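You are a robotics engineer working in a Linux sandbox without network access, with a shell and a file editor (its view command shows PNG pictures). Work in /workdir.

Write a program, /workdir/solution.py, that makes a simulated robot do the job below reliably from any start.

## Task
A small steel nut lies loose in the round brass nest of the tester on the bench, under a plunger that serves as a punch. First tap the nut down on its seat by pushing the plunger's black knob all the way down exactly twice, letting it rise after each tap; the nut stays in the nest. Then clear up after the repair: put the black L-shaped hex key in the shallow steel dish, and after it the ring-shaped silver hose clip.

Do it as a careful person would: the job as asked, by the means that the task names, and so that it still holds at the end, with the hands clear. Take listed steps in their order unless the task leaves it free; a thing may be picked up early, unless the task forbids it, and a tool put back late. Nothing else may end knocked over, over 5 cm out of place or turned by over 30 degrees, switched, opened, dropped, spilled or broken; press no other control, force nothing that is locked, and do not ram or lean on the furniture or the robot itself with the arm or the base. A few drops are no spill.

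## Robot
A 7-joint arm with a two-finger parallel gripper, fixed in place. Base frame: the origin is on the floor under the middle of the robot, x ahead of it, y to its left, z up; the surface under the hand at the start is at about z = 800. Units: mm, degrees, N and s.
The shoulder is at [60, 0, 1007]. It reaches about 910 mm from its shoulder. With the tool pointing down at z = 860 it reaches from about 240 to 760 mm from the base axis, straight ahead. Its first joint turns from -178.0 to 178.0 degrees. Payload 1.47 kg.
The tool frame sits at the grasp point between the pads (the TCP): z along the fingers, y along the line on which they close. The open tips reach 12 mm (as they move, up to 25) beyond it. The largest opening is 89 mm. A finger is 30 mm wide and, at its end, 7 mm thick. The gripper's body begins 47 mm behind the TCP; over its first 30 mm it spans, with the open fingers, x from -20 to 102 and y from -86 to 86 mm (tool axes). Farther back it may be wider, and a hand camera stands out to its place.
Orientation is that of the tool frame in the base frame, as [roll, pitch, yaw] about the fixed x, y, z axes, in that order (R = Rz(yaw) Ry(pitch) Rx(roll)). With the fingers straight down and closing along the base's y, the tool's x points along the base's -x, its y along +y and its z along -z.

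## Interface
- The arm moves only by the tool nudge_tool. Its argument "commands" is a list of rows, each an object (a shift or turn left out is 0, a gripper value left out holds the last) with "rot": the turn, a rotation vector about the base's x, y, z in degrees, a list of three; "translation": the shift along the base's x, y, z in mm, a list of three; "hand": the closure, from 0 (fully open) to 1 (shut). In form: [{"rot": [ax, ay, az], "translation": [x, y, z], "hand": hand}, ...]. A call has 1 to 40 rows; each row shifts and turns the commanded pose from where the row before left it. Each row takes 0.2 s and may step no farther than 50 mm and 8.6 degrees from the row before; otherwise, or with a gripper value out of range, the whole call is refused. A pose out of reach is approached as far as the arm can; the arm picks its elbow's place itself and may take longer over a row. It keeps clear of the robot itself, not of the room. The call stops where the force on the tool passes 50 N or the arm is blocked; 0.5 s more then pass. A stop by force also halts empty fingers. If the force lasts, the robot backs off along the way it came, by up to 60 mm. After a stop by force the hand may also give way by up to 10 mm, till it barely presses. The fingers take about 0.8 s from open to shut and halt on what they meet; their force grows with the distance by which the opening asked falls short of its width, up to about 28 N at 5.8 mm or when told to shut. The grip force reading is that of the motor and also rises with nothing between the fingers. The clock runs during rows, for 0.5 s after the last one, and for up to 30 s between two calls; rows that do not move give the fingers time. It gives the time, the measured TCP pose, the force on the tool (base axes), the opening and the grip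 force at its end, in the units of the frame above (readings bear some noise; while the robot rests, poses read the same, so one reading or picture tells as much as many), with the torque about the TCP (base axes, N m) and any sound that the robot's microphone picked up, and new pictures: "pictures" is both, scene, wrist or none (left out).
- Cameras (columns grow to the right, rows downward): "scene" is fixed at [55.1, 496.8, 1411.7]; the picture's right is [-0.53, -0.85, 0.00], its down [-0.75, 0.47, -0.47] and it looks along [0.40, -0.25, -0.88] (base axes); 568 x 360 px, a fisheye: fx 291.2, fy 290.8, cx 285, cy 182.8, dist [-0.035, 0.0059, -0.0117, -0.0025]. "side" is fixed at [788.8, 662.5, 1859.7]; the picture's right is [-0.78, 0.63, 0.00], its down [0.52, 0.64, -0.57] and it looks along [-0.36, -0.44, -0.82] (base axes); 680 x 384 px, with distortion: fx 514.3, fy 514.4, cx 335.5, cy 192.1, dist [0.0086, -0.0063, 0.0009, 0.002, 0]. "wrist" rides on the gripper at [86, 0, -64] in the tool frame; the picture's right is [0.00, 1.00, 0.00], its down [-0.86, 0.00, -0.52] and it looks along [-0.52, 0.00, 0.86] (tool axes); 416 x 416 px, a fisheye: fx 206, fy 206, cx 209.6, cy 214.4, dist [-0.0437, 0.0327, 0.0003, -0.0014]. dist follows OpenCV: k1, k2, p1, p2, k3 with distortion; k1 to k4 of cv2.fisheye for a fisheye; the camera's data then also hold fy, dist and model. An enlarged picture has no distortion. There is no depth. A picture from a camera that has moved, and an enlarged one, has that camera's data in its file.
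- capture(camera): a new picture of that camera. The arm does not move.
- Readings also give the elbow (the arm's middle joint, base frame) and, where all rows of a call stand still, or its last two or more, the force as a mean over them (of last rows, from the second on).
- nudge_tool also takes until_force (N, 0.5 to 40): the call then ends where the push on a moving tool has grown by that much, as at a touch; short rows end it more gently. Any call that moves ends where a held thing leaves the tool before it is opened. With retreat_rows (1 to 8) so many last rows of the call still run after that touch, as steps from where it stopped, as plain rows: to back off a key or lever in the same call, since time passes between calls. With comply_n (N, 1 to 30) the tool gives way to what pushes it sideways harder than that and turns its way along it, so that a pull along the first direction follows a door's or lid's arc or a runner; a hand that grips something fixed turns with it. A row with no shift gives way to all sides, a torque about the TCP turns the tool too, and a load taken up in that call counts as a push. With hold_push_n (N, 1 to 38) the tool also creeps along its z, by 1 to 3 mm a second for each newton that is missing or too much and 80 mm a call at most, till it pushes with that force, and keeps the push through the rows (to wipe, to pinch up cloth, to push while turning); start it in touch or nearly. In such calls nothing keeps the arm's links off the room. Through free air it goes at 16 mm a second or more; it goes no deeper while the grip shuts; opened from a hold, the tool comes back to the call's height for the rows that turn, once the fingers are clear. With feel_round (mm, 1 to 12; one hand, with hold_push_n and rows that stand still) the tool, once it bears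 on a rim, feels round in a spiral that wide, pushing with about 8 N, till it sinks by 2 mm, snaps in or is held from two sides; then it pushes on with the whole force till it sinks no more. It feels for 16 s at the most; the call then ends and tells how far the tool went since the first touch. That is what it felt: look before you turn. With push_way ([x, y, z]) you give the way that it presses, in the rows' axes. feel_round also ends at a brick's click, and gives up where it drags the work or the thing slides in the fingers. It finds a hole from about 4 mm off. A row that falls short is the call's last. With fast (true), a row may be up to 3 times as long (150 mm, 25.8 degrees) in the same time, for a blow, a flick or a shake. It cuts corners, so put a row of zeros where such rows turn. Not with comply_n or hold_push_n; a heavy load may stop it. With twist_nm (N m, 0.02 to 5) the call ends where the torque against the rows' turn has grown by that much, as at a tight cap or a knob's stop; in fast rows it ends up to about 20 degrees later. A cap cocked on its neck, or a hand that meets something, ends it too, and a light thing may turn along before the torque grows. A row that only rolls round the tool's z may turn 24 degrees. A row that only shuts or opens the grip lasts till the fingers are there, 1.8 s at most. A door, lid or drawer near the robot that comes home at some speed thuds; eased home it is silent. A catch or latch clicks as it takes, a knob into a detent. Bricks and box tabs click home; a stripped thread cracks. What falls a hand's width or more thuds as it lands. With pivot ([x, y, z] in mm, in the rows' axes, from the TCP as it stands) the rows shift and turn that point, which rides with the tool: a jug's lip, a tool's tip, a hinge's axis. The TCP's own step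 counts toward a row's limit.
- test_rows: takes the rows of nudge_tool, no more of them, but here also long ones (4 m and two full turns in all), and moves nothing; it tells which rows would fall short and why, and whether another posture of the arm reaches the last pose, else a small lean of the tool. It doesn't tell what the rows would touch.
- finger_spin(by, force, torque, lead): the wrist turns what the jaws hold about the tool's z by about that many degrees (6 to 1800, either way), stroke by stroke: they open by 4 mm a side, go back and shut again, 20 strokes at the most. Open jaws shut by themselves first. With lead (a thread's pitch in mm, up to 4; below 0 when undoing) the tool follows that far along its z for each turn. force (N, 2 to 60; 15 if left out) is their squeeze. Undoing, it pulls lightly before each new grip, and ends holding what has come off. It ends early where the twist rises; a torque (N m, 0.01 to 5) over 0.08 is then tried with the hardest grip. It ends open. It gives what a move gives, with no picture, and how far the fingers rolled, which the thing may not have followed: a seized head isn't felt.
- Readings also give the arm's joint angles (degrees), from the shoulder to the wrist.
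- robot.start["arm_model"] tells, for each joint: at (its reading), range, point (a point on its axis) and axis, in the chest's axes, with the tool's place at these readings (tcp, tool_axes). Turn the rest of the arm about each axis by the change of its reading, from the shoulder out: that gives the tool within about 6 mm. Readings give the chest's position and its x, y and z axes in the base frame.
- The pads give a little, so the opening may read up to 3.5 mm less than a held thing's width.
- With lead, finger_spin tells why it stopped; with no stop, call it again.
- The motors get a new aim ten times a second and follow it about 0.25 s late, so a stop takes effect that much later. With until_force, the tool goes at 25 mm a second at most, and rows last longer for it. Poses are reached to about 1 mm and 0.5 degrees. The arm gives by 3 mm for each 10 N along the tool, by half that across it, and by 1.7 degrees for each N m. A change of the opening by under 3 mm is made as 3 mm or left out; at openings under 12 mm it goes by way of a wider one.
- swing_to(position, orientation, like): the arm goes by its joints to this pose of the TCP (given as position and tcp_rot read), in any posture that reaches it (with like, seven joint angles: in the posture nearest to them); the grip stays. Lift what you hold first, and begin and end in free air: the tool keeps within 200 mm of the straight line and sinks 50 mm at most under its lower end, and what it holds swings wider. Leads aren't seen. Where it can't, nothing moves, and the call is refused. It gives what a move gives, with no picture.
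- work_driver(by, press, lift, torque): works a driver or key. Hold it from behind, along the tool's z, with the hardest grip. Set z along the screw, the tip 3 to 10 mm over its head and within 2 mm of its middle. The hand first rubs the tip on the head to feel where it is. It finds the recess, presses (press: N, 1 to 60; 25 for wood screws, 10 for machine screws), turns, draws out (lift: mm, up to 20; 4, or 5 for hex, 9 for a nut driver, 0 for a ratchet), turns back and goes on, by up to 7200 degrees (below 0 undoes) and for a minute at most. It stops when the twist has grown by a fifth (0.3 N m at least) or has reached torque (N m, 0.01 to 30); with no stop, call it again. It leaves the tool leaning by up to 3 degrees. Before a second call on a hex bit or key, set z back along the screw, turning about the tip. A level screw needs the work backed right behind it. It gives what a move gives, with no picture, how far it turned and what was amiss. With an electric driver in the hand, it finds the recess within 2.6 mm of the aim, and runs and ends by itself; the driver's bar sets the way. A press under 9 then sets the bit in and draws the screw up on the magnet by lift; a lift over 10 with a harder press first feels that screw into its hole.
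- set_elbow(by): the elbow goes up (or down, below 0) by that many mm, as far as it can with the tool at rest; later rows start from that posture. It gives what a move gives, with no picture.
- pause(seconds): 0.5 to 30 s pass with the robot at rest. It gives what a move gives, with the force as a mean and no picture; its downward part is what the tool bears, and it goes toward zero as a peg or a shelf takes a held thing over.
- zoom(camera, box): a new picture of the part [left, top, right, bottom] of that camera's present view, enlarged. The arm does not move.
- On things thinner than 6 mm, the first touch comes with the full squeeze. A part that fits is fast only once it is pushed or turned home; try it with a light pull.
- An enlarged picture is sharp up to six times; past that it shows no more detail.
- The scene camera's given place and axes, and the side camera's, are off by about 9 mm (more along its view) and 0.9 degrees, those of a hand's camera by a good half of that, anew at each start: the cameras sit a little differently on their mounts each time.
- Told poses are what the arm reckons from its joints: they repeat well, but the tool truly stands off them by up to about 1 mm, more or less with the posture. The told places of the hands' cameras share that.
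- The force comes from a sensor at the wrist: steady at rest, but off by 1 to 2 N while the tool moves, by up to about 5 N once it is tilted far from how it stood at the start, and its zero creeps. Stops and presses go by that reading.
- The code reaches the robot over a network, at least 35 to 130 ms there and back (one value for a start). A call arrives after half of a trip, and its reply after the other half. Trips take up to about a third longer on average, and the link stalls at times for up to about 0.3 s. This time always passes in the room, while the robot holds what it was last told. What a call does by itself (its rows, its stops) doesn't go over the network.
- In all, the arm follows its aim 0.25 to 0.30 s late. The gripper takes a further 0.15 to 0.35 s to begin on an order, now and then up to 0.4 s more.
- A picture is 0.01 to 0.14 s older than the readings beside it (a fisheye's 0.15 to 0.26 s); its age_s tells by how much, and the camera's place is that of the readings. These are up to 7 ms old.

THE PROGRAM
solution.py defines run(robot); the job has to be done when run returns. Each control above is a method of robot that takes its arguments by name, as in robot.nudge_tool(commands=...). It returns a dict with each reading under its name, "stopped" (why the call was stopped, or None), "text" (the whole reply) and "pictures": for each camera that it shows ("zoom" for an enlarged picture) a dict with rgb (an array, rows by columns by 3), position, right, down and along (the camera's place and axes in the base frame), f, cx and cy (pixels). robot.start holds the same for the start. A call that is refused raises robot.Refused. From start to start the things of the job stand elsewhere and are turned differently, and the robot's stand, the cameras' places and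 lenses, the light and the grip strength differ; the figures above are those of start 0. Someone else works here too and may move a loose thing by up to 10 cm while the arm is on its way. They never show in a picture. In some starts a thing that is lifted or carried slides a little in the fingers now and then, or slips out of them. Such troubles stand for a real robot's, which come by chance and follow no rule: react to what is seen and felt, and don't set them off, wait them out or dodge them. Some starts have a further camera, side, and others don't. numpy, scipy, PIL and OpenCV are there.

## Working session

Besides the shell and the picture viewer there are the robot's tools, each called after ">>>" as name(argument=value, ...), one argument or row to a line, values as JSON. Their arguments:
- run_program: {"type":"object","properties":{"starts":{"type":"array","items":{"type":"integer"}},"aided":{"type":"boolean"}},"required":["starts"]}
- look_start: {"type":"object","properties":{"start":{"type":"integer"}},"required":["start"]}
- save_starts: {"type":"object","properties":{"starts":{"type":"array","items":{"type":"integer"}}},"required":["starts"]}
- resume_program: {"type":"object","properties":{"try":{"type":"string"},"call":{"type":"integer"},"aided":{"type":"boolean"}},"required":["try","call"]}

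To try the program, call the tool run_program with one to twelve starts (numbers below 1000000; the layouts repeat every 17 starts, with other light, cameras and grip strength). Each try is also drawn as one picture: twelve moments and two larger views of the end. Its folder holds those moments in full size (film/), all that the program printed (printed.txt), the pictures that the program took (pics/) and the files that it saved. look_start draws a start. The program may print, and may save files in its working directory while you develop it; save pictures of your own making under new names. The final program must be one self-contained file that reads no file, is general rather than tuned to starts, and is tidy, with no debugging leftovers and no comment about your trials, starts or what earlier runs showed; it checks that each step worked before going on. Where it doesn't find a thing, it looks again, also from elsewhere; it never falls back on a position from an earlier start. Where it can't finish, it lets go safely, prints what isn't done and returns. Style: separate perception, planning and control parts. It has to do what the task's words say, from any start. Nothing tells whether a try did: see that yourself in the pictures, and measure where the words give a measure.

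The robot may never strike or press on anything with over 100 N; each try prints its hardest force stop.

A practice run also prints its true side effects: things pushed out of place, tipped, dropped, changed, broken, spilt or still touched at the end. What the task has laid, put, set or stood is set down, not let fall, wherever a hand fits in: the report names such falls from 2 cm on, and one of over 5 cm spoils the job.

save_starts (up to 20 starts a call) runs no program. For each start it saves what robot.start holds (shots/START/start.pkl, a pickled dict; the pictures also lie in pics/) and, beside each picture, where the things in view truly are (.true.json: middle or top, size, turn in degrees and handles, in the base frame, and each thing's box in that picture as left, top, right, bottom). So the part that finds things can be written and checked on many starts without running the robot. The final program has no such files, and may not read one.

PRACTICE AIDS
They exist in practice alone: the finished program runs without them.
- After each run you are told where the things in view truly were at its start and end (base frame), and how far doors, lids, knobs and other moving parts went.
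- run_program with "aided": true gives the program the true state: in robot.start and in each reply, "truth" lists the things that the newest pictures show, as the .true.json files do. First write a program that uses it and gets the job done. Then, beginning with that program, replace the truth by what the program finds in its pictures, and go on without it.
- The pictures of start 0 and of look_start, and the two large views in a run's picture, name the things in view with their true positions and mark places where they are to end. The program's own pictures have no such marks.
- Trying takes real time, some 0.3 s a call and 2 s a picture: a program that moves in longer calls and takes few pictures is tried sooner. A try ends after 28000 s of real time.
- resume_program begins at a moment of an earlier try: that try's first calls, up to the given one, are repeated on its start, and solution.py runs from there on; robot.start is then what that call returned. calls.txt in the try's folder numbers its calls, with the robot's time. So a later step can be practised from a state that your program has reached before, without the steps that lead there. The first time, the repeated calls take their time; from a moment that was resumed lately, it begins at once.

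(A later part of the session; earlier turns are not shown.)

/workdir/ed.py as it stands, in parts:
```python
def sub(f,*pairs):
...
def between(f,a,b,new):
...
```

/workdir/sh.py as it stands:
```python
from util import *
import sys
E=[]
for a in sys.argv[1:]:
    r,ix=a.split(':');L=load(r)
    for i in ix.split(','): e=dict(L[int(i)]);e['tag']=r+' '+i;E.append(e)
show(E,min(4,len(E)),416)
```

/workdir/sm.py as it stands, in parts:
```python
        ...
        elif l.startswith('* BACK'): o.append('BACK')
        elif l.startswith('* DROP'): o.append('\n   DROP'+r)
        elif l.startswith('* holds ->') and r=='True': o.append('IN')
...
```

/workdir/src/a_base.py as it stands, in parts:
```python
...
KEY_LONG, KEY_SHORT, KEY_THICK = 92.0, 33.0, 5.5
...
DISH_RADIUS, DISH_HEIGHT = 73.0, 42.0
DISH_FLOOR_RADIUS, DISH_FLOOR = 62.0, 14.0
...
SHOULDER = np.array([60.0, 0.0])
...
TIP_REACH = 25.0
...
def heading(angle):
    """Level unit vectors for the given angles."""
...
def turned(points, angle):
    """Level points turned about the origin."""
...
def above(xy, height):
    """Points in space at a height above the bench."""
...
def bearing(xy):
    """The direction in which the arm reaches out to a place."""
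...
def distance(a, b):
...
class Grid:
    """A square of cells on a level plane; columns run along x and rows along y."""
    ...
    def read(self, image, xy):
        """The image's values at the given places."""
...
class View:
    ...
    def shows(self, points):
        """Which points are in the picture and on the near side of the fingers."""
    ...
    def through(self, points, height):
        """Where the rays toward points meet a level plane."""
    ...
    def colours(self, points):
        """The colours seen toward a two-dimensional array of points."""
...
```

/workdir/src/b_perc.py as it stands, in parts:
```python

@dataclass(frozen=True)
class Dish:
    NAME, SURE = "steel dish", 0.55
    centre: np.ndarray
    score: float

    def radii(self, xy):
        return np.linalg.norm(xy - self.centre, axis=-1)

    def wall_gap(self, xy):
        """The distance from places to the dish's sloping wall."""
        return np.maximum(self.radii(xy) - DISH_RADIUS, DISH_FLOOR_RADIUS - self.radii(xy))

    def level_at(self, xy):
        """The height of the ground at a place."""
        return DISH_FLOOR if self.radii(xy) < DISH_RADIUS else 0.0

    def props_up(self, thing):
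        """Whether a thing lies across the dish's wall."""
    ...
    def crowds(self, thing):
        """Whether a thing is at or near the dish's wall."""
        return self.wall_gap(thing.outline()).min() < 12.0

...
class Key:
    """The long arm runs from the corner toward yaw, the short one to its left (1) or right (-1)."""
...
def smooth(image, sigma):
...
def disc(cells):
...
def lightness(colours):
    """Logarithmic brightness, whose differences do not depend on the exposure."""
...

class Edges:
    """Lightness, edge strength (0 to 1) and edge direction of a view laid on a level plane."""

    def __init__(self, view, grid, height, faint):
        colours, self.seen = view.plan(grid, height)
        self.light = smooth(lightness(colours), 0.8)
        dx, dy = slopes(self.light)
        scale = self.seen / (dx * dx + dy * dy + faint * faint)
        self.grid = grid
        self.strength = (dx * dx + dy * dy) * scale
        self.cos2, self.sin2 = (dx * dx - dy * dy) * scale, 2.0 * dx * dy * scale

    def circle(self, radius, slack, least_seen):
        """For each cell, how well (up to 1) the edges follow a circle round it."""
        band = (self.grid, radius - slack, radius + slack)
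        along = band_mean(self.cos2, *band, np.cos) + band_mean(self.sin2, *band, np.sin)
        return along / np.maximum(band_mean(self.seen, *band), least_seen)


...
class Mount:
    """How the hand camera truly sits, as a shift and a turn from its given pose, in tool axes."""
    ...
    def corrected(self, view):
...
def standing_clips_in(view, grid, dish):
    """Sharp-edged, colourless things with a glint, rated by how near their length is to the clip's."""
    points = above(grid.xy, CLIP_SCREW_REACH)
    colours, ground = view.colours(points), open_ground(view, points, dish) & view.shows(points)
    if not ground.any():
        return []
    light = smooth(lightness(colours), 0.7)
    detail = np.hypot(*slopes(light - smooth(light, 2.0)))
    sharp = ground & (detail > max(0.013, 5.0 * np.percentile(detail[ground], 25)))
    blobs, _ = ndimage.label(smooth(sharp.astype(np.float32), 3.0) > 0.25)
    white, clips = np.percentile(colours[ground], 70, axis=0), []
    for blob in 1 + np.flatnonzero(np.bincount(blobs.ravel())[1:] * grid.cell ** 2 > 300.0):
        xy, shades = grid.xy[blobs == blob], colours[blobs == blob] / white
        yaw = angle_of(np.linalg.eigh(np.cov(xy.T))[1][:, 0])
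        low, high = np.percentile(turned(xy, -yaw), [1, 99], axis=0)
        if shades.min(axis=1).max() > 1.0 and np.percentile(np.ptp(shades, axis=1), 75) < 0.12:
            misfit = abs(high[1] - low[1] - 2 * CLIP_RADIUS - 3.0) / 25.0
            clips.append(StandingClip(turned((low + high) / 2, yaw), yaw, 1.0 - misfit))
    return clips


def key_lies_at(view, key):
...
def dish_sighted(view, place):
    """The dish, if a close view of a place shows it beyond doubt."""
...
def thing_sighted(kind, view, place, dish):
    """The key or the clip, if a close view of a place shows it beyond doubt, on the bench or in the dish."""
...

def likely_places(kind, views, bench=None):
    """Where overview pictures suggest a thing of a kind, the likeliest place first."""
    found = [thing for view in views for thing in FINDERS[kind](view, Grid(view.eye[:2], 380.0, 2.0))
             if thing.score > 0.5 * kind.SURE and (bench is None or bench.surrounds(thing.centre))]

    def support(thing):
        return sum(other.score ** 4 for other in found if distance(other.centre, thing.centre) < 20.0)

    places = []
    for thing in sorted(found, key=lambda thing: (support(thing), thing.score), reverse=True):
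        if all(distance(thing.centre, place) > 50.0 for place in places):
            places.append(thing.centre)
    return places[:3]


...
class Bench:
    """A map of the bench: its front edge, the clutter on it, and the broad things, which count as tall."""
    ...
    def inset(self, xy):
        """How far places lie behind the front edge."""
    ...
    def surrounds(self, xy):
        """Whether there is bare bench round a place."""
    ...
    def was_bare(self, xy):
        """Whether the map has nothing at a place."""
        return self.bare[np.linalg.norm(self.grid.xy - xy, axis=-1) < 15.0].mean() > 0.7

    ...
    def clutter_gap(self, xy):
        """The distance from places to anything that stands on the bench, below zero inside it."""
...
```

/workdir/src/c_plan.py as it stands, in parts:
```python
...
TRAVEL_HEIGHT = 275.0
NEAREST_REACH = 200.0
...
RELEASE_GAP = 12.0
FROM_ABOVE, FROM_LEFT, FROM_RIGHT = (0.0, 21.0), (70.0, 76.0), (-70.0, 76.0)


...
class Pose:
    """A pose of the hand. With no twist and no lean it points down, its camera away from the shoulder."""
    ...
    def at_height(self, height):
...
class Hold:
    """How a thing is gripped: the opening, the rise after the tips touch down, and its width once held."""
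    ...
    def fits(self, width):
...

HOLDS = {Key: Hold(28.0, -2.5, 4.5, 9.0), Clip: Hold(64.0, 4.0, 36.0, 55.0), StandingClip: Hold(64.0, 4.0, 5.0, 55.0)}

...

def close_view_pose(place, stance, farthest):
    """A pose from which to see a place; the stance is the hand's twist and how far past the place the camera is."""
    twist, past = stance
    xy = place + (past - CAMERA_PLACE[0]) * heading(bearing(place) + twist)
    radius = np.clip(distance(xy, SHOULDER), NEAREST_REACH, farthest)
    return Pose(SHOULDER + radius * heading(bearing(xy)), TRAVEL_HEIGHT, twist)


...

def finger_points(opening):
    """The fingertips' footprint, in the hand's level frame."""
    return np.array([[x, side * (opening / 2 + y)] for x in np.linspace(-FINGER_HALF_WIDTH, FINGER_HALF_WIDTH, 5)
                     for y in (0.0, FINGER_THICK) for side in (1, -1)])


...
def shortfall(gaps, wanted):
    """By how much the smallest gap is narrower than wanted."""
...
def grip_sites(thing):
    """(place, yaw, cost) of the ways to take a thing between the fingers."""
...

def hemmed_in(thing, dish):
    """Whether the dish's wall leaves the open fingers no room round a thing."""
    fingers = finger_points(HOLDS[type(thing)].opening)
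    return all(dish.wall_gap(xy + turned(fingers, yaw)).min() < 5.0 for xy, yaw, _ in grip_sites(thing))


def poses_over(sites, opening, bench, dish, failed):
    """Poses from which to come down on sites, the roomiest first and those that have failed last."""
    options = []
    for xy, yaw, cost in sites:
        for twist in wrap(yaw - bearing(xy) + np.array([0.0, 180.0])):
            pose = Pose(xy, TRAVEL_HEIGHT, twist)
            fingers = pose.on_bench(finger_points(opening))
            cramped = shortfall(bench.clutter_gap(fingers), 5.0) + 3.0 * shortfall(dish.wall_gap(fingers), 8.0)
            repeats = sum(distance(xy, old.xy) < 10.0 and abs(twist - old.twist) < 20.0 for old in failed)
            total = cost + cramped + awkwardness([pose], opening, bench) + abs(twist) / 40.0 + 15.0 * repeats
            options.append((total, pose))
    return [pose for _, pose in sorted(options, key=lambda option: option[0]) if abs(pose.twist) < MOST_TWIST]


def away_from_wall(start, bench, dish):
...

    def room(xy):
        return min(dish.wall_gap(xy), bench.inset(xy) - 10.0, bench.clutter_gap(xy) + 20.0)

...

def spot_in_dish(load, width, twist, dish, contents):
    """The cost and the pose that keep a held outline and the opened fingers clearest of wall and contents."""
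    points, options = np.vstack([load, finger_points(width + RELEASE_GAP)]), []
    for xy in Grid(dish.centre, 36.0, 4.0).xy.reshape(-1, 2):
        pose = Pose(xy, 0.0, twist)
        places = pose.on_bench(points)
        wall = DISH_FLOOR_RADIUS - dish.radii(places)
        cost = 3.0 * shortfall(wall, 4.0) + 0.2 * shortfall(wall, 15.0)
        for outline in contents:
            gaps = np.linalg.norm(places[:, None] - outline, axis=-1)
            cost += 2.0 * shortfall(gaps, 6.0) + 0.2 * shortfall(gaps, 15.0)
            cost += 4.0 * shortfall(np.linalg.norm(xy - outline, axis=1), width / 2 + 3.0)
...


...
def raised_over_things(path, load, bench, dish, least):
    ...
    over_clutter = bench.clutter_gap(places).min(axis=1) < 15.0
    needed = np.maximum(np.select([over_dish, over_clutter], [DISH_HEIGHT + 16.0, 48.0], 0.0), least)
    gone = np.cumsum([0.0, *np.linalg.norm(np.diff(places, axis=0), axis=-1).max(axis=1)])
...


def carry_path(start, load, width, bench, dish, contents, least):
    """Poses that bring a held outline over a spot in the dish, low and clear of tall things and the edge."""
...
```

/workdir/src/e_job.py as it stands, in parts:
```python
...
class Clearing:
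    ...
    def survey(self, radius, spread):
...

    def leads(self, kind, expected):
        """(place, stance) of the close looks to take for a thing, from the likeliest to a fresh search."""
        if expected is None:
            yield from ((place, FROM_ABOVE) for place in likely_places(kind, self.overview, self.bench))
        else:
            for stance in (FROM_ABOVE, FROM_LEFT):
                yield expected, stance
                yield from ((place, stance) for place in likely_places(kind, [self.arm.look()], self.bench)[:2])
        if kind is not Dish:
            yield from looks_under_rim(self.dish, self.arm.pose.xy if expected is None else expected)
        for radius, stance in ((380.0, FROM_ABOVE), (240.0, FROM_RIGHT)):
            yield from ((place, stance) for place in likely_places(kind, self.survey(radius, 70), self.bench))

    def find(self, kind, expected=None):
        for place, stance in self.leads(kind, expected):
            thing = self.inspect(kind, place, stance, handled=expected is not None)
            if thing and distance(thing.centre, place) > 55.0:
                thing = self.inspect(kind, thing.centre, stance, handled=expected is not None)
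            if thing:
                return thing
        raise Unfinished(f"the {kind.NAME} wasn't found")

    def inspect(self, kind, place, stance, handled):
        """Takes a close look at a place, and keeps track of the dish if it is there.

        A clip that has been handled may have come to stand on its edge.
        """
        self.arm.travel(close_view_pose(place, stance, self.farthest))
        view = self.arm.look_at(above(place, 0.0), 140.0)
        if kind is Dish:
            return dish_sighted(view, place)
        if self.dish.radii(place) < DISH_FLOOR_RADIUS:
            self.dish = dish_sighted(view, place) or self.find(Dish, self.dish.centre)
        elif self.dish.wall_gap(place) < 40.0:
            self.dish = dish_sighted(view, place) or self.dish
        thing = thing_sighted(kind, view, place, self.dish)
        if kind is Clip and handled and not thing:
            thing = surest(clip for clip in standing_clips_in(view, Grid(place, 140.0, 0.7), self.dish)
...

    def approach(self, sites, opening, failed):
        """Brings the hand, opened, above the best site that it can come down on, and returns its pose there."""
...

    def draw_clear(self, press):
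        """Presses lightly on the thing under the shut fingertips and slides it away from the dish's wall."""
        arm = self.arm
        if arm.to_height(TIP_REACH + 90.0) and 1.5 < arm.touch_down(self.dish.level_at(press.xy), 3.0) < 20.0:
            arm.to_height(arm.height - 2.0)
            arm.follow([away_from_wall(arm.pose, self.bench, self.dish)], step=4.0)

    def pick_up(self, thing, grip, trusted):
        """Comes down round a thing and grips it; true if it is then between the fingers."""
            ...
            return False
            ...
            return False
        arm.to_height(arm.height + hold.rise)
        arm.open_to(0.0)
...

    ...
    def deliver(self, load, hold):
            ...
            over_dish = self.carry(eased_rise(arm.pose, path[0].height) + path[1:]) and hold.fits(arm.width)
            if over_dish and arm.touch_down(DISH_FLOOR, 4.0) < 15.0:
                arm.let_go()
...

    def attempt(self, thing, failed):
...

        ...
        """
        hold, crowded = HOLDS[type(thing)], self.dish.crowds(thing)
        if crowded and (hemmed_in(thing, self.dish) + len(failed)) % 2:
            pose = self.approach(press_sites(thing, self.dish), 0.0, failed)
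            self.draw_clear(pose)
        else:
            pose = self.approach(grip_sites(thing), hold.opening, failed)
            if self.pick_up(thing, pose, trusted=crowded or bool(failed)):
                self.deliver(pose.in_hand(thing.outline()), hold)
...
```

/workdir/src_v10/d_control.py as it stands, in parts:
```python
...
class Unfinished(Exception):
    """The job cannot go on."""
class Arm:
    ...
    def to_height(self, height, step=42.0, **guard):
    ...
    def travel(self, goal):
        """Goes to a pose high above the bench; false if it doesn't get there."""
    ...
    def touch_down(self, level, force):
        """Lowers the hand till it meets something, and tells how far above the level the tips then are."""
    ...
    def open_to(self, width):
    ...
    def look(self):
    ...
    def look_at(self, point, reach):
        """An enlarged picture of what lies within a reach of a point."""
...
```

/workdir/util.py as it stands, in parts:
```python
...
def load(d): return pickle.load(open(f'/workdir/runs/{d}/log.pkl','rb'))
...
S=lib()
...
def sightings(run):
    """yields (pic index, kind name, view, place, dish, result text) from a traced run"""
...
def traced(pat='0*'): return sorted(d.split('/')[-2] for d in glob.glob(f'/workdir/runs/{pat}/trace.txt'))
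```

>>> run_program(
  starts=[0,4,8,11,14,15],
  aided=true,
)

```text
start 0: the program ran to its end; ended at 961 s after 501 calls; force stops 0; side effects: hose clip was let fall 5 cm into its place; picture: runs/012_start0/film.png
truly, at the start (base frame, mm): tester plunger middle [728.0, 318.0, 1006.0], slid to -0.0 (shut 0.0, open 62.0); hex key middle [420.0, 279.0, 802.0], turned 175.0 degrees; steel parts dish middle [235.0, 340.0, 821.0], turned -148.0 degrees; hose clip middle [459.0, 158.0, 806.0], turned -100.0 degrees
truly, at the end (base frame, mm): tester plunger middle [728.0, 318.0, 1006.0], slid to -0.0 (shut 0.0, open 62.0); hex key middle [231.0, 334.0, 816.0], turned 169.0 degrees; steel parts dish middle [235.0, 340.0, 821.0], turned -148.0 degrees; hose clip middle [242.0, 356.0, 819.0], turned 122.0 degrees; sponge middle [551.0, 340.0, 816.0]
truly, parts that move: tester plunger slides from 0 (shut) to 62 (open) mm: -0 at the start, -0 to 62 on the way, -0 at the end; tester reset button slides from 0 (shut) to 4 (open) mm: -0 at the start, -0 to -0 on the way, -0 at the end; tester power switch turns from 0 (shut) to 90 (open) degrees: 0 at the start, 0 to 0 on the way, 0 at the end; tester air valve turns from 0 (shut) to 90 (open) degrees: 0 at the start, 0 to 0 on the way, 0 at the end
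Done: the nut is tapped twice, and the hex key and the hose clip lie in the dish.

start 4: the program ran to its end; ended at 542 s after 313 calls; force stops 0; side effects: none; picture: runs/012_start4/film.png
truly, at the start (base frame, mm): tester plunger middle [640.0, -290.0, 1006.0], slid to -0.0 (shut 0.0, open 62.0); hex key middle [254.0, -348.0, 802.0], turned -171.0 degrees; steel parts dish middle [266.0, 132.0, 821.0], turned 74.0 degrees; hose clip middle [298.0, -147.0, 806.0], turned 44.0 degrees
truly, at the end (base frame, mm): tester plunger middle [640.0, -290.0, 1006.0], slid to -0.0 (shut 0.0, open 62.0); hex key middle [257.0, 52.0, 802.0], turned -164.0 degrees; steel parts dish middle [256.0, 128.0, 821.0], turned 89.0 degrees; hose clip middle [298.0, -147.0, 806.0], turned 44.0 degrees; sponge middle [530.0, -150.0, 816.0]
truly, parts that move: tester plunger slides from 0 (shut) to 62 (open) mm: -0 at the start, -0 to 62 on the way, -0 at the end; tester reset button slides from 0 (shut) to 4 (open) mm: -0 at the start, -0 to -0 on the way, -0 at the end; tester power switch turns from 0 (shut) to 90 (open) degrees: 0 at the start, 0 to 0 on the way, 0 at the end; tester air valve turns from 0 (shut) to 90 (open) degrees: 0 at the start, 0 to 0 on the way, 0 at the end
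^^^^^^^^^^^^^^^^^^^^^^^^^^^^^^^^^^^^^^^^^^^^^^^^^^^^^^^^^
  File "solution.py", line 813, in room
    return min(dish.wall_gap(xy), bench.inset(xy) - 10.0, bench.clutter_gap(xy) + 20.0)
                                                          ~~~~~~~~~~~~~~~~~^^^^
  File "solution.py", line 615, in clutter_gap
    return self.grid.read(self.gaps[0], xy)
           ~~~~~~~~~~~~~~^^^^^^^^^^^^^^^^^^
  File "solution.py", line 91, in read
    return ndimage.map_coordinates(image, [at[..., 1], at[..., 0]], order=1, mode="nearest")
           ~~~~~~~~~~~~~~~~~~~~~~~^^^^^^^^^^^^^^^^^^^^^^^^^^^^^^^^^^^^^^^^^^^^^^^^^^^^^^^^^^
    raise RuntimeError('input and output rank must be > 0')
RuntimeError: input and output rank must be > 0

start 8: the program ran to its end; ended at 761 s after 397 calls; force stops 0; side effects: dish was pushed out of place; hose clip was let fall 3 cm into its place; picture: runs/012_start8/film.png
truly, at the start (base frame, mm): tester plunger middle [728.0, 318.0, 1006.0], slid to -0.0 (shut 0.0, open 62.0); hex key middle [571.0, 50.0, 802.0], turned -139.0 degrees; steel parts dish middle [196.0, 397.0, 821.0], turned -5.0 degrees; hose clip middle [488.0, 198.0, 806.0], turned 36.0 degrees
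truly, at the end (base frame, mm): tester plunger middle [728.0, 318.0, 1006.0], slid to -0.0 (shut 0.0, open 62.0); hex key middle [296.0, 440.0, 816.0], turned -173.0 degrees; steel parts dish middle [281.0, 467.0, 821.0], turned 165.0 degrees; hose clip middle [165.0, 419.0, 819.0], turned 155.0 degrees; sponge middle [551.0, 340.0, 816.0]
truly, parts that move: tester plunger slides from 0 (shut) to 62 (open) mm: -0 at the start, -0 to 62 on the way, -0 at the end; tester reset button slides from 0 (shut) to 4 (open) mm: -0 at the start, -0 to -0 on the way, -0 at the end; tester power switch turns from 0 (shut) to 90 (open) degrees: 0 at the start, 0 to 0 on the way, 0 at the end; tester air valve turns from 0 (shut) to 90 (open) degrees: 0 at the start, 0 to 0 on the way, 0 at the end; kitchen scale tare button slides from 0 (shut) to 2 (open) mm: -0 at the start, -0 to -0 on the way, -0 at the end
Done: the nut is tapped twice, and the hex key and the hose clip lie in the dish.

start 11: the program ran to its end; ended at 439 s after 224 calls; force stops 0; side effects: hex key was dropped, not set down; hex key was let fall 6 cm into its place; picture: runs/012_start11/film.png
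truly, at the start (base frame, mm): tester plunger middle [640.0, -190.0, 1006.0], slid to -0.0 (shut 0.0, open 62.0); hex key middle [365.0, -224.0, 802.0], turned 10.0 degrees; steel parts dish middle [276.0, 95.0, 821.0], turned -66.0 degrees; hose clip middle [284.0, -312.0, 806.0], turned -101.0 degrees
truly, at the end (base frame, mm): tester plunger middle [640.0, -190.0, 1006.0], slid to -0.0 (shut 0.0, open 62.0); hex key middle [290.0, 31.0, 802.0], turned 31.0 degrees; steel parts dish middle [276.0, 95.0, 821.0], turned -66.0 degrees; hose clip middle [284.0, -312.0, 806.0], turned -101.0 degrees; sponge middle [530.0, -50.0, 816.0]; moulded cap middle [495.0, -200.0, 811.0], turned -90.0 degrees
truly, parts that move: tester plunger slides from 0 (shut) to 62 (open) mm: -0 at the start, -0 to 62 on the way, -0 at the end; tester reset button slides from 0 (shut) to 4 (open) mm: -0 at the start, -0 to -0 on the way, -0 at the end; tester power switch turns from 0 (shut) to 90 (open) degrees: 0 at the start, 0 to 0 on the way, 0 at the end; tester air valve turns from 0 (shut) to 90 (open) degrees: 0 at the start, 0 to 0 on the way, 0 at the end
Not done: the hex key in the dish, the hose clip in the dish (the hex key wasn't found).

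start 14: the program ran to its end; ended at 506 s after 274 calls; force stops 0; side effects: hex key was dropped, not set down; hex key was let fall 5 cm into its place; picture: runs/012_start14/film.png
truly, at the start (base frame, mm): tester plunger middle [693.0, 354.0, 1006.0], slid to -0.0 (shut 0.0, open 62.0); hex key middle [481.0, 36.0, 802.0], turned 37.0 degrees; steel parts dish middle [237.0, 303.0, 821.0], turned 81.0 degrees; hose clip middle [353.0, 194.0, 806.0], turned -24.0 degrees
truly, at the end (base frame, mm): tester plunger middle [693.0, 354.0, 1006.0], slid to -0.0 (shut 0.0, open 62.0); hex key middle [289.0, 281.0, 802.0], turned -65.0 degrees; steel parts dish middle [237.0, 303.0, 821.0], turned 81.0 degrees; hose clip middle [353.0, 194.0, 806.0], turned -24.0 degrees; moulded cap middle [597.0, 244.0, 811.0], turned -45.0 degrees; sponge middle [516.0, 375.0, 816.0]; moulded cap middle [658.0, 184.0, 811.0], turned -5.0 degrees
truly, parts that move: tester plunger slides from 0 (shut) to 62 (open) mm: -0 at the start, -0 to 62 on the way, -0 at the end; tester reset button slides from 0 (shut) to 4 (open) mm: -0 at the start, -0 to -0 on the way, -0 at the end; tester power switch turns from 0 (shut) to 90 (open) degrees: 0 at the start, 0 to 0 on the way, 0 at the end; tester air valve turns from 0 (shut) to 90 (open) degrees: 0 at the start, 0 to 0 on the way, 0 at the end; kitchen scale tare button slides from 0 (shut) to 2 (open) mm: -0 at the start, -0 to -0 on the way, -0 at the end
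Not done: the hex key in the dish, the hose clip in the dish (the hex key wasn't found).

start 15: the program ran to its end; ended at 168 s after 96 calls; force stops 0; side effects: hex key was dropped, not set down; hex key was let fall 5 cm into its place; picture: runs/012_start15/film.png
truly, at the start (base frame, mm): tester plunger middle [693.0, 354.0, 1006.0], slid to -0.0 (shut 0.0, open 62.0); hex key middle [472.0, 33.0, 802.0], turned -58.0 degrees; steel parts dish middle [170.0, 467.0, 821.0], turned -108.0 degrees; hose clip middle [518.0, 176.0, 806.0], turned -39.0 degrees
truly, at the end (base frame, mm): tester plunger middle [693.0, 354.0, 1006.0], slid to -0.0 (shut 0.0, open 62.0); hex key middle [199.0, 414.0, 802.0], turned 41.0 degrees; steel parts dish middle [170.0, 467.0, 821.0], turned -108.0 degrees; hose clip middle [518.0, 176.0, 806.0], turned -39.0 degrees; sponge middle [516.0, 375.0, 816.0]
truly, parts that move: tester plunger slides from 0 (shut) to 62 (open) mm: -0 at the start, -0 to 62 on the way, -0 at the end; tester reset button slides from 0 (shut) to 4 (open) mm: -0 at the start, -0 to -0 on the way, -0 at the end; tester power switch turns from 0 (shut) to 90 (open) degrees: 0 at the start, 0 to 0 on the way, 0 at the end; tester air valve turns from 0 (shut) to 90 (open) degrees: 0 at the start, 0 to 0 on the way, 0 at the end
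^^^^^^^^^^^^^^^^^^^^^^^^^^^^^^^^^^^^^^^^^^^^^^^^^^^^^^^^^
  File "solution.py", line 813, in room
    return min(dish.wall_gap(xy), bench.inset(xy) - 10.0, bench.clutter_gap(xy) + 20.0)
                                                          ~~~~~~~~~~~~~~~~~^^^^
  File "solution.py", line 615, in clutter_gap
    return self.grid.read(self.gaps[0], xy)
           ~~~~~~~~~~~~~~^^^^^^^^^^^^^^^^^^
  File "solution.py", line 91, in read
    return ndimage.map_coordinates(image, [at[..., 1], at[..., 0]], order=1, mode="nearest")
           ~~~~~~~~~~~~~~~~~~~~~~~^^^^^^^^^^^^^^^^^^^^^^^^^^^^^^^^^^^^^^^^^^^^^^^^^^^^^^^^^^
    raise RuntimeError('input and output rank must be > 0')
RuntimeError: input and output rank must be > 0
```

```bash
cd /workdir && python3 sm.py '012*' | cut -c1-420
```

```text
012_start0 cal[ 729.1 318.1 1085.6],0.29] pT hT pT hT (r194 z2 t0) K86 v0 pick6.5 
   DROP67/a1/in93 (r81 z31 t72) K78 v0 pickFAIL (r81 z30 t87) K76 v0 pickFAIL (r81 z30 t90) K77 v0 pickFAIL (r81 z30 t89) K78 V34 DRAW (r81 z30 t90) K74 v0 pickFAIL (r81 z30 t89) K78 V-1 DRAW K75 K78 v0 pickFAIL K78 v0 pickFAIL (r81 z30 t91) K78 V34 DRAW (r82 z30 t91) K73 v0 pickFAIL K78 V34 DRAW (r83 z30 t92) K74 v0 pickFAIL (r82 z30 t91) K78 v0 pickFAIL (r98 z13 t85) K76 v0 pickFAIL (r97 z13 t92) K77 v0 pick4.9 
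   DROP65/a4/in101 (r100 z13 t84) K79 v0 pick4.9 
   DROP66/a4/in111 (r99 z13 t90) K79 v0 pick4.9 
   DROP80/a0/in126 (r100 z13 t99) K72 v0 pickFAIL (r99 z13 t90) K76 v24 DRAW (r99 z13 t84) K73 v0 pick4.9 
   DROP55/a5/in104 (r99 z13 t92) K79 v0 pick4.9 SLIP@322z58 (r99 z13 t89) K78 v0 pick4.9 SLIP@335z58 (r48 z33 t158) K76 V0 pick6.5 V0 (r1 z16 t180) K80 IN (r288 z6 t0) C84 v-5 pick41.3 
   DROP49/a10/in90 (r37 z22 t8) C80 V12 DRAW C65#45 IN V12 DRAW (r18 z20 t0) C79 IN V-5 pick40.5 v3 BACK (r293 z6 t0) C81 v-5 pickFAIL (r313 z6 t0) C84 C81 v-5 pick41.6 
   DROP102/a61/in59 (r101 z6 t0) C82 v-5 pick41.6 SLIP@445z58 (r173 z6 t0) C91 C84 v-5 pick41.6 
   DROP59/a31/in97 (r34 z19 t175) C82 IN V11 DRAW (r31 z19 t175) C85 IN V23 pickFAIL C79 IN V11 DRAW (r17 z19 t175) C75 IN (r7 z16 t180) K80
012_start11 cal[ 638.8 -190. 1086.2],0.12] pT hT pT hT (r331 z2 t0) K89 v0 pick6.3 
   DROP78/a70/in105 (r95 z14 t68) K67#18 v0 pick5.6 
   DROP74/a21/in107 (r37 z32 t160) K85 V0 pick5.9 V0 (r6 z16 t180) K91 IN V0 pick5.9 v0 BACK (r362 z2 t180) K89 v0 pick5.9 
   DROP58/a21/in94 (r29 z32 t161) K89 V0 pick5.9 V0 (r3 z16 t180) K89 IN V0 pick5.9 v0 BACK (r361 z2 t180) K90 v0 pick5.9 
   DROP93/a52/in102 (r65 z2 t0) K-#27 K-#29 K-#30 K-#32 K-#33 K-#34 K-#35 K-#36 K-#37 K-#50 K-#51
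012_start14 cal[ 691.1 356.6 1085.7],0.32] pT hT pT hT (r361 z2 t0) K89 v0 pick6.5 
   DROP85/a23/in101 (r82 z2 t180) K85 v1 pick6.5 
   DROP94/a62/in89 (r152 z2 t0) K92 K87 v0 pick6.5 
   DROP55/a26/in91 (r41 z19 t84) K63#23 V0 pick4.8 SLIP@115z58 (r40 z19 t97) K77 V0 pick4.8 SLIP@128z58 (r41 z18 t90) K79 K79 V14 DRAW (r39 z20 t62) K66#27 V0 pick5.6 V0 (r25 z16 t0) K80 IN V0 pick6.0 SLIP@168z90 BACK (r322 z2 t0) K88 v0 pick6.0 SLIP@182z41 (r274 z2 t0) K93 K87 v0 pick6.0 
   DROP87/a38/in109 (r110 z2 t0) K85 v0 pick6.5 
   DROP94/a61/in113 (r56 z2 t180) K-#36 K-#38 K-#40 K-#41 K-#42 K-#43 K-#44 K-#45 K-#52 K-#53 K-#54 K-#61 K-#62 K-#63
012_start15 cal[ 693.7 353.8 1086.1],0.25] pT hT pT hT (r528 z2 t0) K93 v0 pick6.5 
   DROP101/a4/in138 (r60 z2 t0) K-#18 K-#20 K-#21 K-#22 K-#24 K60#25 K64#26 v4
012_start4 cal[ 639.5 -289.8 1086.2],0.18] pT hT pT hT (r480 z2 t0) K92 v0 pick6.0 SLIP@65z22 (r443 z2 t0) K93 v0 pick6.0 
   DROP93/a4/in88 (r103 z2 t180) K88 v0 pick6.0 
   DROP62/a65/in109 (r4 z16 t180) K90 K76 IN V0 pick6.0 v0 BACK (r455 z2 t180) K89 v0 pick6.0 
   DROP75/a22/in107 (r95 z31 t39) K83 v0 pick6.0 
   DROP55/a12/in78 (r39 z20 t115) K76 V0 pick5.5 V3 (r15 z16 t180) K88 IN V0 pick6.0 SLIP@171z90 BACK (r79 z2 t180) K80 K88 v42 pickFAIL K83 v42 pickFAIL (r78 z2 t180) K82 v42 pickFAIL K83 v42 pickFAIL K83 v42 pickFAIL K82 v42 pickFAIL K82 v42 pickFAIL K81 v42 pickFAIL (r77 z2 t180) K82 v42 pickFAIL K81 v42 pickFAIL K82 v42 pickFAIL K81 v42 pickFAIL K82 v42 pickFAIL (r76 z2 t180) K82 v42 pickFAIL K82 v4
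012_start8 cal[ 728.4 317.3 1086.4],0.39] pT hT pT hT (r510 z2 t0) K92 v0 pick6.5 
   DROP63/a43/in75 (r41 z20 t67) K61#18 V17 DRAW (r38 z19 t69) K75 V0 pick5.7 V0 (r26 z16 t0) K88 IN V0 pick6.0 v0 BACK (r512 z2 t0) K92 v0 pick6.0 SLIP@123z49 (r467 z2 t0) K95 K92 v0 pick6.0 SLIP@139z48 (r453 z2 t0) K95 K92 v0 pick6.0 
   DROP90/a20/in90 (r108 z26 t149) K75 v0 pick5.7 
   DROP78/a14/in90 (r97 z2 t0) K92 v0 pick6.5 SLIP@185z57 (r85 z2 t0) K73 v0 pick6.5 
   DROP57/a13/in120 (r39 z19 t111) K60#32 V0 pick5.7 V0 (r4 z16 t180) K84 IN V0 pick6.0 v0 BACK (r521 z2 t180) K92 v0 pick6.0 
   DROP52/a8/in108 (r41 z19 t76) K79 V0 pick4.7 V0 (r25 z16 t180) K91 IN (r361 z6 t0) C73 v-5 pick41.6 SLIP@274z22 C79 v-5 pick41.6 
   DROP84/a71/in97 (r186 z6 t0) C85 C82 v-3 pick41.6 
   DROP99/a24/in119 (r91 z5 t175) C68#42 C65#43 v-5 pick42.1 
   DROP79/a22/in162 (r57 z35 t136) C-#44 ST98 IN V0 pick21.6 SLIP@336z47 v46 BACK (r48 z38 t92) C-#45 ST71 IN V0 pick21.6 SLIP@352z25 v23 BACK (r55 z38 t92) C-#46 ST76 IN V0 pick21.6 v85 BACK (r228 z5 t175) C00#47 C89 v-5 pick41.6 
   DROP77/a89/in117 (r125 z19 t91) C-#49 ST53 C60#50 IN D62#51 (r30 z16 t0) K94
```

```bash
cd /workdir && grep -B3 "pick_up.*False" runs/012_start0/trace.txt | grep -o " w [0-9.]*" | tr -d '\n'; echo; grep -A28 -m1 "SLIP\|^171 " runs/012_start4/trace.txt | grep "^\*\|^T" | cut -c1-170;  grep "^\* sighted\|^T\|^\* pick" runs/012_start4/trace.txt | tail -22 | head -10| cut -c1-170; python3 sh.py 012_start11:27,32,33 012_start14:36,40,41 012_start15:25 012_start4:34
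```

```text
 w 28.1 w 1.6 w 28.1 w 28.1 w 1.1 w 28.1 w 28.1 w 1.1 w 28.1 w 28.1 w 1.1 w 27.5 w 28.1 w 1.1 w 28.1 w 28.1 w 1.1 w 28.1 w 28.1 w 1.1 w 27.5 w 28.4 w 1.1 w 27.5 w 28.1 w 1.1 w 27.5 w 28.1 w 4.3 w 28.1 w 28.1 w 4.3 w 28.1 w 64.5 w 0.0 w 64.0 w 63.7 w 63.7
* holds_something  -> False
* BACK
T key 257.0 52.0 802.0 180
T dish 265.0 131.0 821.0 0
T clip 298.0 -147.0 806.0 0
* sighted Key [262.6 -10.3] -> Key([219.7  25.1],16.44,1,0.80)
* inspect Key [262.6 -10.3] -> Key([219.7  25.1],16.44,1,0.80)
T key 257.0 52.0 802.0 180
T dish 265.0 131.0 821.0 0
T clip 298.0 -147.0 806.0 0
* sighted Dish [259.2  53.9] -> Dish([265.2 131.9],0.80)
* sighted Key [259.2  53.9] -> Key([218.8  28.1],16.74,1,0.88)
* inspect Key [259.2  53.9] -> Key([218.8  28.1],16.74,1,0.88)
* holds -> False
* reaches [Pose([258.1  40. ],238.57,5.33,0.00),Pose([258.1  40. ],129.29,5.33,0.00),Pose([258.1  40 -> True
* approach [[[240.8  34.8],16.74,7.20],[[263.8  41.7],16.74,2.40],[[286.8  48.6],16.74,12.00],9] 28.0 -> Pose([258.1  40. ],275.00,5.33,0.00)
T dish 258.0 129.0 821.0 0
T clip 298.0 -147.0 806.0 0
* sighted Dish [247.3  36.2] -> Dish([257.8 130.7],0.80)
* sighted Key [247.3  36.2] -> Key([218.9  28.1],16.84,1,0.81)
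* pick_up Key([218.9  28.1],16.84,1,0.81) Pose([258.2  40. ],275.00,5.43,0.00) -> False
T key 257.0 52.0 802.0 180
T dish 258.0 129.0 821.0 0
T clip 298.0 -147.0 806.0 0
* sighted Dish [258.6  40. ] -> Dish([257.1 130. ],0.80)
* sighted Key [258.6  40. ] -> Key([218.8  28.1],16.80,1,0.82)
```

View /workdir/v/m.jpg

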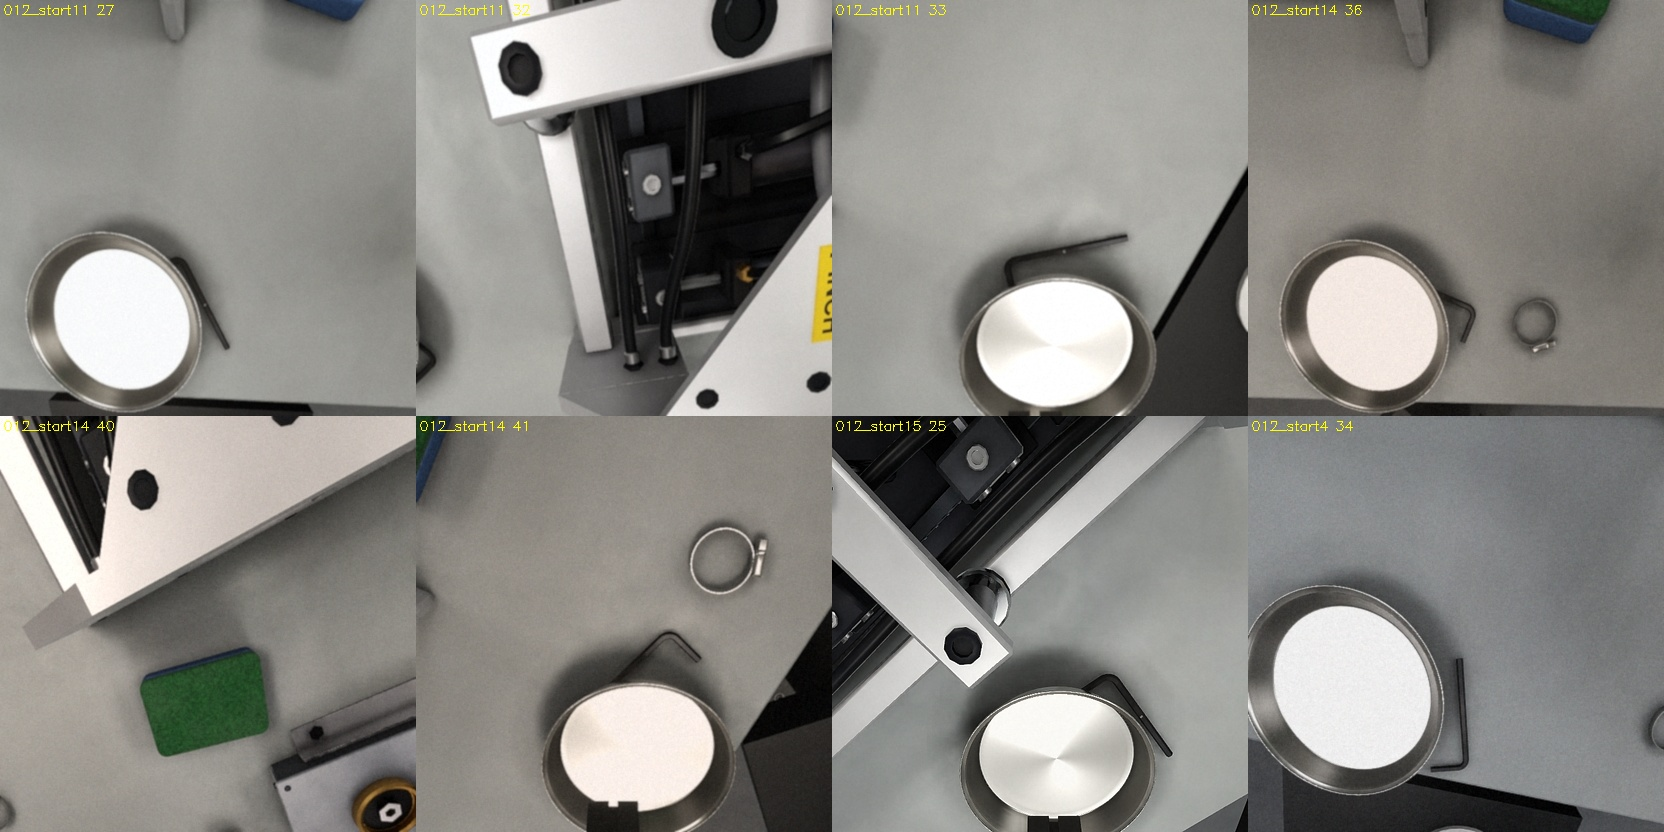

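```bash
cd /workdir && python3 - <<'P'
from ed import *
sub('src/b_perc.py',
('''        return self.wall_gap(thing.outline()).min() < 12.0''','''        return self.wall_gap(thing.outline()).min() < 28.0'''),
('''    def level_at(self, xy):''','''    def room_for(self, footprint):
        """The gap between the wall and a footprint, which has to be all inside or all outside."""
        return max(self.radii(footprint).min() - DISH_RADIUS, DISH_FLOOR_RADIUS - self.radii(footprint).max())

    def level_at(self, xy):'''),
('''@dataclass(frozen=True)
class Clip:''','''@dataclass(frozen=True)
class TuckedKey:
    """The points that show of a key which has slid under the dish's overhang."""
    NAME = Key.NAME
    points: np.ndarray

    @property
    def centre(self):
        return self.points.mean(axis=0)

    def outline(self):
        return self.points


@dataclass(frozen=True)
class Clip:'''),
('''class Edges:''','''def patches_of(mask, grid, least):
    """The connected parts of a mask whose area is at least the given one."""
    labels, _ = ndimage.label(mask)
    return [labels == label for label in 1 + np.flatnonzero(np.bincount(labels.ravel())[1:] * grid.cell ** 2 > least)]


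class Edges:'''),
('''    blobs, _ = ndimage.label(smooth(sharp.astype(np.float32), 3.0) > 0.25)
''',''),
('''    for blob in 1 + np.flatnonzero(np.bincount(blobs.ravel())[1:] * grid.cell ** 2 > 300.0):
        xy, shades = grid.xy[blobs == blob], colours[blobs == blob] / white
''','''    for patch in patches_of(smooth(sharp.astype(np.float32), 3.0) > 0.25, grid, 300.0):
        xy, shades = grid.xy[patch], colours[patch] / white
'''),
('''    """Sharp-edged, colourless things with a glint, rated by how near their length is to the clip's."""''',
'''    """Sharp-edged, colourless things with a glint that are about as long as the clip, the likeliest first."""'''),
('''    return clips

''','''    return sorted((clip for clip in clips if clip.score > clip.SURE), key=lambda clip: -clip.score)


def tucked_keys_in(view, grid, dish):
    """Thin, dark things that stick out from under the dish's rim, the largest first."""
    points = above(grid.xy, KEY_THICK / 2)
    past_rim = dish.radii(view.through(points, DISH_HEIGHT)) - DISH_RADIUS
    ground = (past_rim > 4.0) & view.shows(points)
    light = smooth(lightness(view.colours(points)), 1.0) * ground
    thin = ground & (cv2.morphologyEx(light, cv2.MORPH_BLACKHAT, disc(2 * round(7.0 / grid.cell) + 1)) > 0.2)
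    parts = [patch for patch in patches_of(thin, grid, 25.0) if past_rim[patch].min() < 12.0]
    return [TuckedKey(grid.xy[patch][::8]) for patch in sorted(parts, key=np.sum, reverse=True)]

'''),
('''def likely_places(''','''def fallen_thing_sighted(kind, view, place, dish, bench):
    """What may be the key or the clip after a fall, judged by less than its whole shape, where nothing was before."""
    found = {Key: tucked_keys_in, Clip: standing_clips_in}[kind](view, Grid(place, 140.0, 0.7), dish)
    return next((thing for thing in found if bench.was_bare(thing.centre)), None)


def likely_places('''),
('''        """Whether the map has nothing at a place."""
        return self.bare''','''        """Whether a place is on the bench and the map has nothing there."""
        return self.inset(xy) > 5.0 and self.bare'''))
between('src/c_plan.py','def close_view_pose','def finger_points','''def close_view_pose(place, twist, farthest):
    """A pose from which the camera looks down on a place: steeply with no twist, else more aslant."""
    xy = place - (10.0 if twist else 65.0) * heading(bearing(place) + twist)
    radius = np.clip(distance(xy, SHOULDER), NEAREST_REACH, farthest)
    return Pose(SHOULDER + radius * heading(bearing(xy)), TRAVEL_HEIGHT, twist)


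''')
between('src/c_plan.py','def hemmed_in','def poses_over','''def room_to_grip(thing, dish):
    """The gap that the best grip on a thing leaves between the open fingers and the dish's wall."""
    if isinstance(thing, TuckedKey):
        return -np.inf
    fingers = finger_points(HOLDS[type(thing)].opening)
    return max(dish.room_for(xy + turned(fingers, yaw)) for xy, yaw, _ in grip_sites(thing))


''')
between('src/c_plan.py','\n    def room(xy):','def spot_in_dish','''    ends = start.xy + 35.0 * heading(outward + np.arange(-75.0, 76.0, 15.0))
    room = np.min([dish.wall_gap(ends), bench.inset(ends) - 10.0, bench.clutter_gap(ends) + 20.0], axis=0)
    return replace(start, xy=ends[np.argmax(room)])


''')
sub('src/c_plan.py',('FROM_ABOVE, FROM_LEFT, FROM_RIGHT = (0.0, 21.0), (70.0, 76.0), (-70.0, 76.0)\n',''),
('shortfall(dish.wall_gap(fingers), 8.0)','shortfall(dish.room_for(fingers), 8.0)'),
('Hold(28.0, -2.5, 4.5, 9.0)','Hold(28.0, -2.5, 3.5, 9.0)'),('DISH_HEIGHT + 16.0','DISH_HEIGHT + 13.0'))
between('src/e_job.py','    def leads(','    def approach(','''    def leads(self, kind, expected):
        """(place, twist) of the close looks to take for a thing, from the likeliest to a fresh search."""
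        if expected is None:
            yield from ((place, 0.0) for place in likely_places(kind, self.overview, self.bench))
        else:
            for twist in (0.0, 70.0):
                yield expected, twist
                yield from ((place, twist) for place in likely_places(kind, [self.arm.look()], self.bench)[:2])
        if kind is not Dish:
            round_dish = self.dish.centre + (DISH_RADIUS + 25.0) * heading(np.arange(0.0, 360.0, 60.0))
            yield from ((place, 0.0) for place in round_dish if self.bench.inset(place) > 0.0)
        for radius, twist in ((380.0, 0.0), (240.0, -70.0)):
            yield from ((place, twist) for place in likely_places(kind, self.survey(radius, 70), self.bench))

    def find(self, kind, expected=None):
        for place, twist in self.leads(kind, expected):
            thing = self.inspect(kind, place, twist, handled=expected is not None)
            if thing and distance(thing.centre, place) > 55.0:
                thing = self.inspect(kind, thing.centre, twist, handled=expected is not None)
            if thing:
                return thing
        raise Unfinished(f"the {kind.NAME} wasn't found")

    def inspect(self, kind, place, twist, handled):
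        """Takes a close look at a place, and keeps track of the dish if it should be there."""
        self.arm.travel(close_view_pose(place, twist, self.farthest))
        view = self.arm.look_at(above(place, 0.0), 140.0)
        if kind is Dish:
            return dish_sighted(view, place)
        if self.dish.radii(place) < DISH_RADIUS + 40.0:
            self.dish = dish_sighted(view, place) or self.find(Dish, self.dish.centre)
        thing = thing_sighted(kind, view, place, self.dish)
        if handled and not thing:
            thing = fallen_thing_sighted(kind, view, place, self.dish, self.bench)
        return thing if thing and self.bench.surrounds(thing.centre) else None

''')
between('src/e_job.py','        arm.to_height(arm.height + hold.rise)','    def carry','''        for rise in (hold.rise, 20.0) if self.dish.props_up(thing) else (hold.rise,):
            arm.to_height(arm.height + rise)
            arm.open_to(0.0)
            if hold.fits(arm.width):
                return True
            arm.open_to(max(hold.opening, arm.width + 8.0))
        return False

''')
sub('src/e_job.py',('''        arm = self.arm
        for least in (22.0, 60.0, 100.0):
            path = carry_path(arm.pose, load, arm.width, self.bench, self.dish, self.contents, least)
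''','''        arm = self.arm
        hang = max(arm.height - TIP_REACH - self.dish.level_at(arm.pose.xy), 0.0)
        for least in (22.0, 65.0, 100.0):
            path = carry_path(arm.pose, load, arm.width, self.bench, self.dish, self.contents, least)
            path = [pose.at_height(pose.height + hang) for pose in path]
'''),('arm.touch_down(DISH_FLOOR, 4.0) < 15.0','arm.touch_down(DISH_FLOOR + hang, 4.0) < 15.0'),
('''        hold, crowded = HOLDS[type(thing)], self.dish.crowds(thing)
        if crowded and (hemmed_in(thing, self.dish) + len(failed)) % 2:
''','''        room, crowded = room_to_grip(thing, self.dish), self.dish.crowds(thing)
        if room < -4.0 or (crowded and (len(failed) + (room < 5.0)) % 2):
'''),('''        else:
            pose = self.approach(grip_sites''','''        else:
            hold = HOLDS[type(thing)]
            pose = self.approach(grip_sites'''))
sub('sm.py',("        elif l.startswith('* DROP')","        elif l.startswith('* inspect') and r.startswith('Tucked'): o.append('TUCKED')\n        elif l.startswith('* DROP')"))
P
cat > ev9.py <<'P'
from util import *
import sys
from multiprocessing import Pool
def bench_of(run):
    L=load(run);T=open(f'runs/{run}/trace.txt').read()
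    m=S.Mount(*map(arr,re.findall(r'\[([-\d. ]+)\]',re.search(r'fit_mount.*-> (.*)',T)[1])[:2]))
    pic,k,v,place,dish,r=next(s for s in sightings(run) if s[4] is not None)
    return S.Bench([m.corrected(view(e)) for e in L[:pic] if 'capture' in e['tag']][-5:],dish)
def f(run):
    o=[];b=bench_of(run)
    for pic,k,v,place,dish,r in sightings(run):
        if dish is None or k=='Dish' or pic>60: continue
        t=S.fallen_thing_sighted(S.Key,v,place,dish,b)
        if t or (r=='None' and k=='Key'): o.append(f'{pic}{k[0]}{"-" if r=="None" else "+"}'+('(%d %d n%d r%d)'%(*t.centre,len(t.points),dish.radii(t.points).max()) if t else ''))
    return run+' '+' '.join(o)
if __name__=='__main__':
    for r in Pool(2).map(f,sum((traced(a) for a in sys.argv[1:]),[])): print(r[:500])
P
OMP_NUM_THREADS=1 python3 ev9.py '012*' '010*' 011_start14
```

```text
012_start0 18K+(340 310 n102 r136) 19K+(335 311 n99 r133) 20K+(335 310 n98 r132) 21K+(334 307 n99 r132) 22K+(343 305 n105 r141) 23K+(334 307 n99 r132) 24K+(341 303 n102 r141) 25K+(337 310 n102 r136) 26K+(334 306 n99 r133) 27K+(333 305 n99 r132) 28K+(341 301 n103 r141) 29K+(331 302 n100 r132) 30K+(341 300 n108 r142) 31K+(332 300 n100 r132) 32K+(336 289 n132 r147) 33K+(335 292 n130 r145) 34K+(348 314 n121 r150) 35K+(349 325 n123 r149) 36K+(346 319 n138 r148) 37K+(345 322 n127 r149) 38K+(346 322 n1
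012_start11 18K+(363 26 n146 r146) 19K+(350 72 n13 r82) 27K-(295 17 n172 r105) 29K-(275 5 n89 r105) 30K-(266 0 n44 r104) 32K- 33K-(300 22 n197 r104) 34K-(300 21 n192 r104) 35K-(288 14 n155 r101) 36K- 37K- 50K- 51K-(295 18 n185 r104)
012_start14 23K+(314 273 n17 r91) 26K+(310 262 n14 r91) 31K+(291 354 n8 r78) 34K+(337 277 n235 r149) 36K- 38K- 40K- 41K-(307 268 n93 r100) 42K-(305 256 n120 r99) 43K- 44K- 45K- 52K- 53K- 54K-
012_start15 18K-(183 379 n46 r96) 20K- 21K-(185 381 n54 r97) 22K-(178 376 n31 r98) 24K-(214 407 n182 r97) 25K+(232 428 n90 r80) 26K+(214 407 n153 r96)
012_start4 20K+(299 21 n255 r148) 25K+(350 57 n163 r137) 26K+(272 48 n16 r88) 29K+(249 41 n236 r114) 30K+(248 41 n232 r115) 31K+(249 41 n235 r114) 32K+(248 41 n227 r114) 33K+(248 41 n231 r113) 34K+(249 41 n225 r113) 35K+(248 41 n227 r112) 36K+(247 40 n227 r111) 37K+(249 41 n228 r111) 38K+(248 41 n228 r111) 39K+(249 41 n226 r110) 40K+(249 41 n226 r111) 41K+(248 41 n225 r109) 42K+(250 41 n221 r109) 43K+(248 41 n226 r109)
012_start8 18K+(275 374 n15 r86) 19K+(281 371 n22 r94) 29K+(274 303 n192 r152) 30K+(280 316 n228 r143) 31K+(288 337 n188 r131) 32K+(265 361 n18 r88) 36K+(270 370 n22 r91) 42C+(277 400 n21 r92) 43C+(264 442 n17 r88)
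010_start25 
010_start27 
010_start28 
010_start31 42C-(297 284 n11 r65)
010_start32 
010_start33 19C+(280 185 n53 r67)
010_start34 
010_start37 
010_start41 23K+(372 83 n20 r91) 24K+(373 78 n23 r91)
010_start44 
011_start14 18K+(238 215 n26 r96) 19K-(300 259 n74 r85) 21K-(299 258 n84 r85) 22K-(249 211 n36 r102) 24K-(279 346 n57 r66) 31K- 32K-(257 217 n64 r102) 39K-(284 244 n192 r102) 40K-
```

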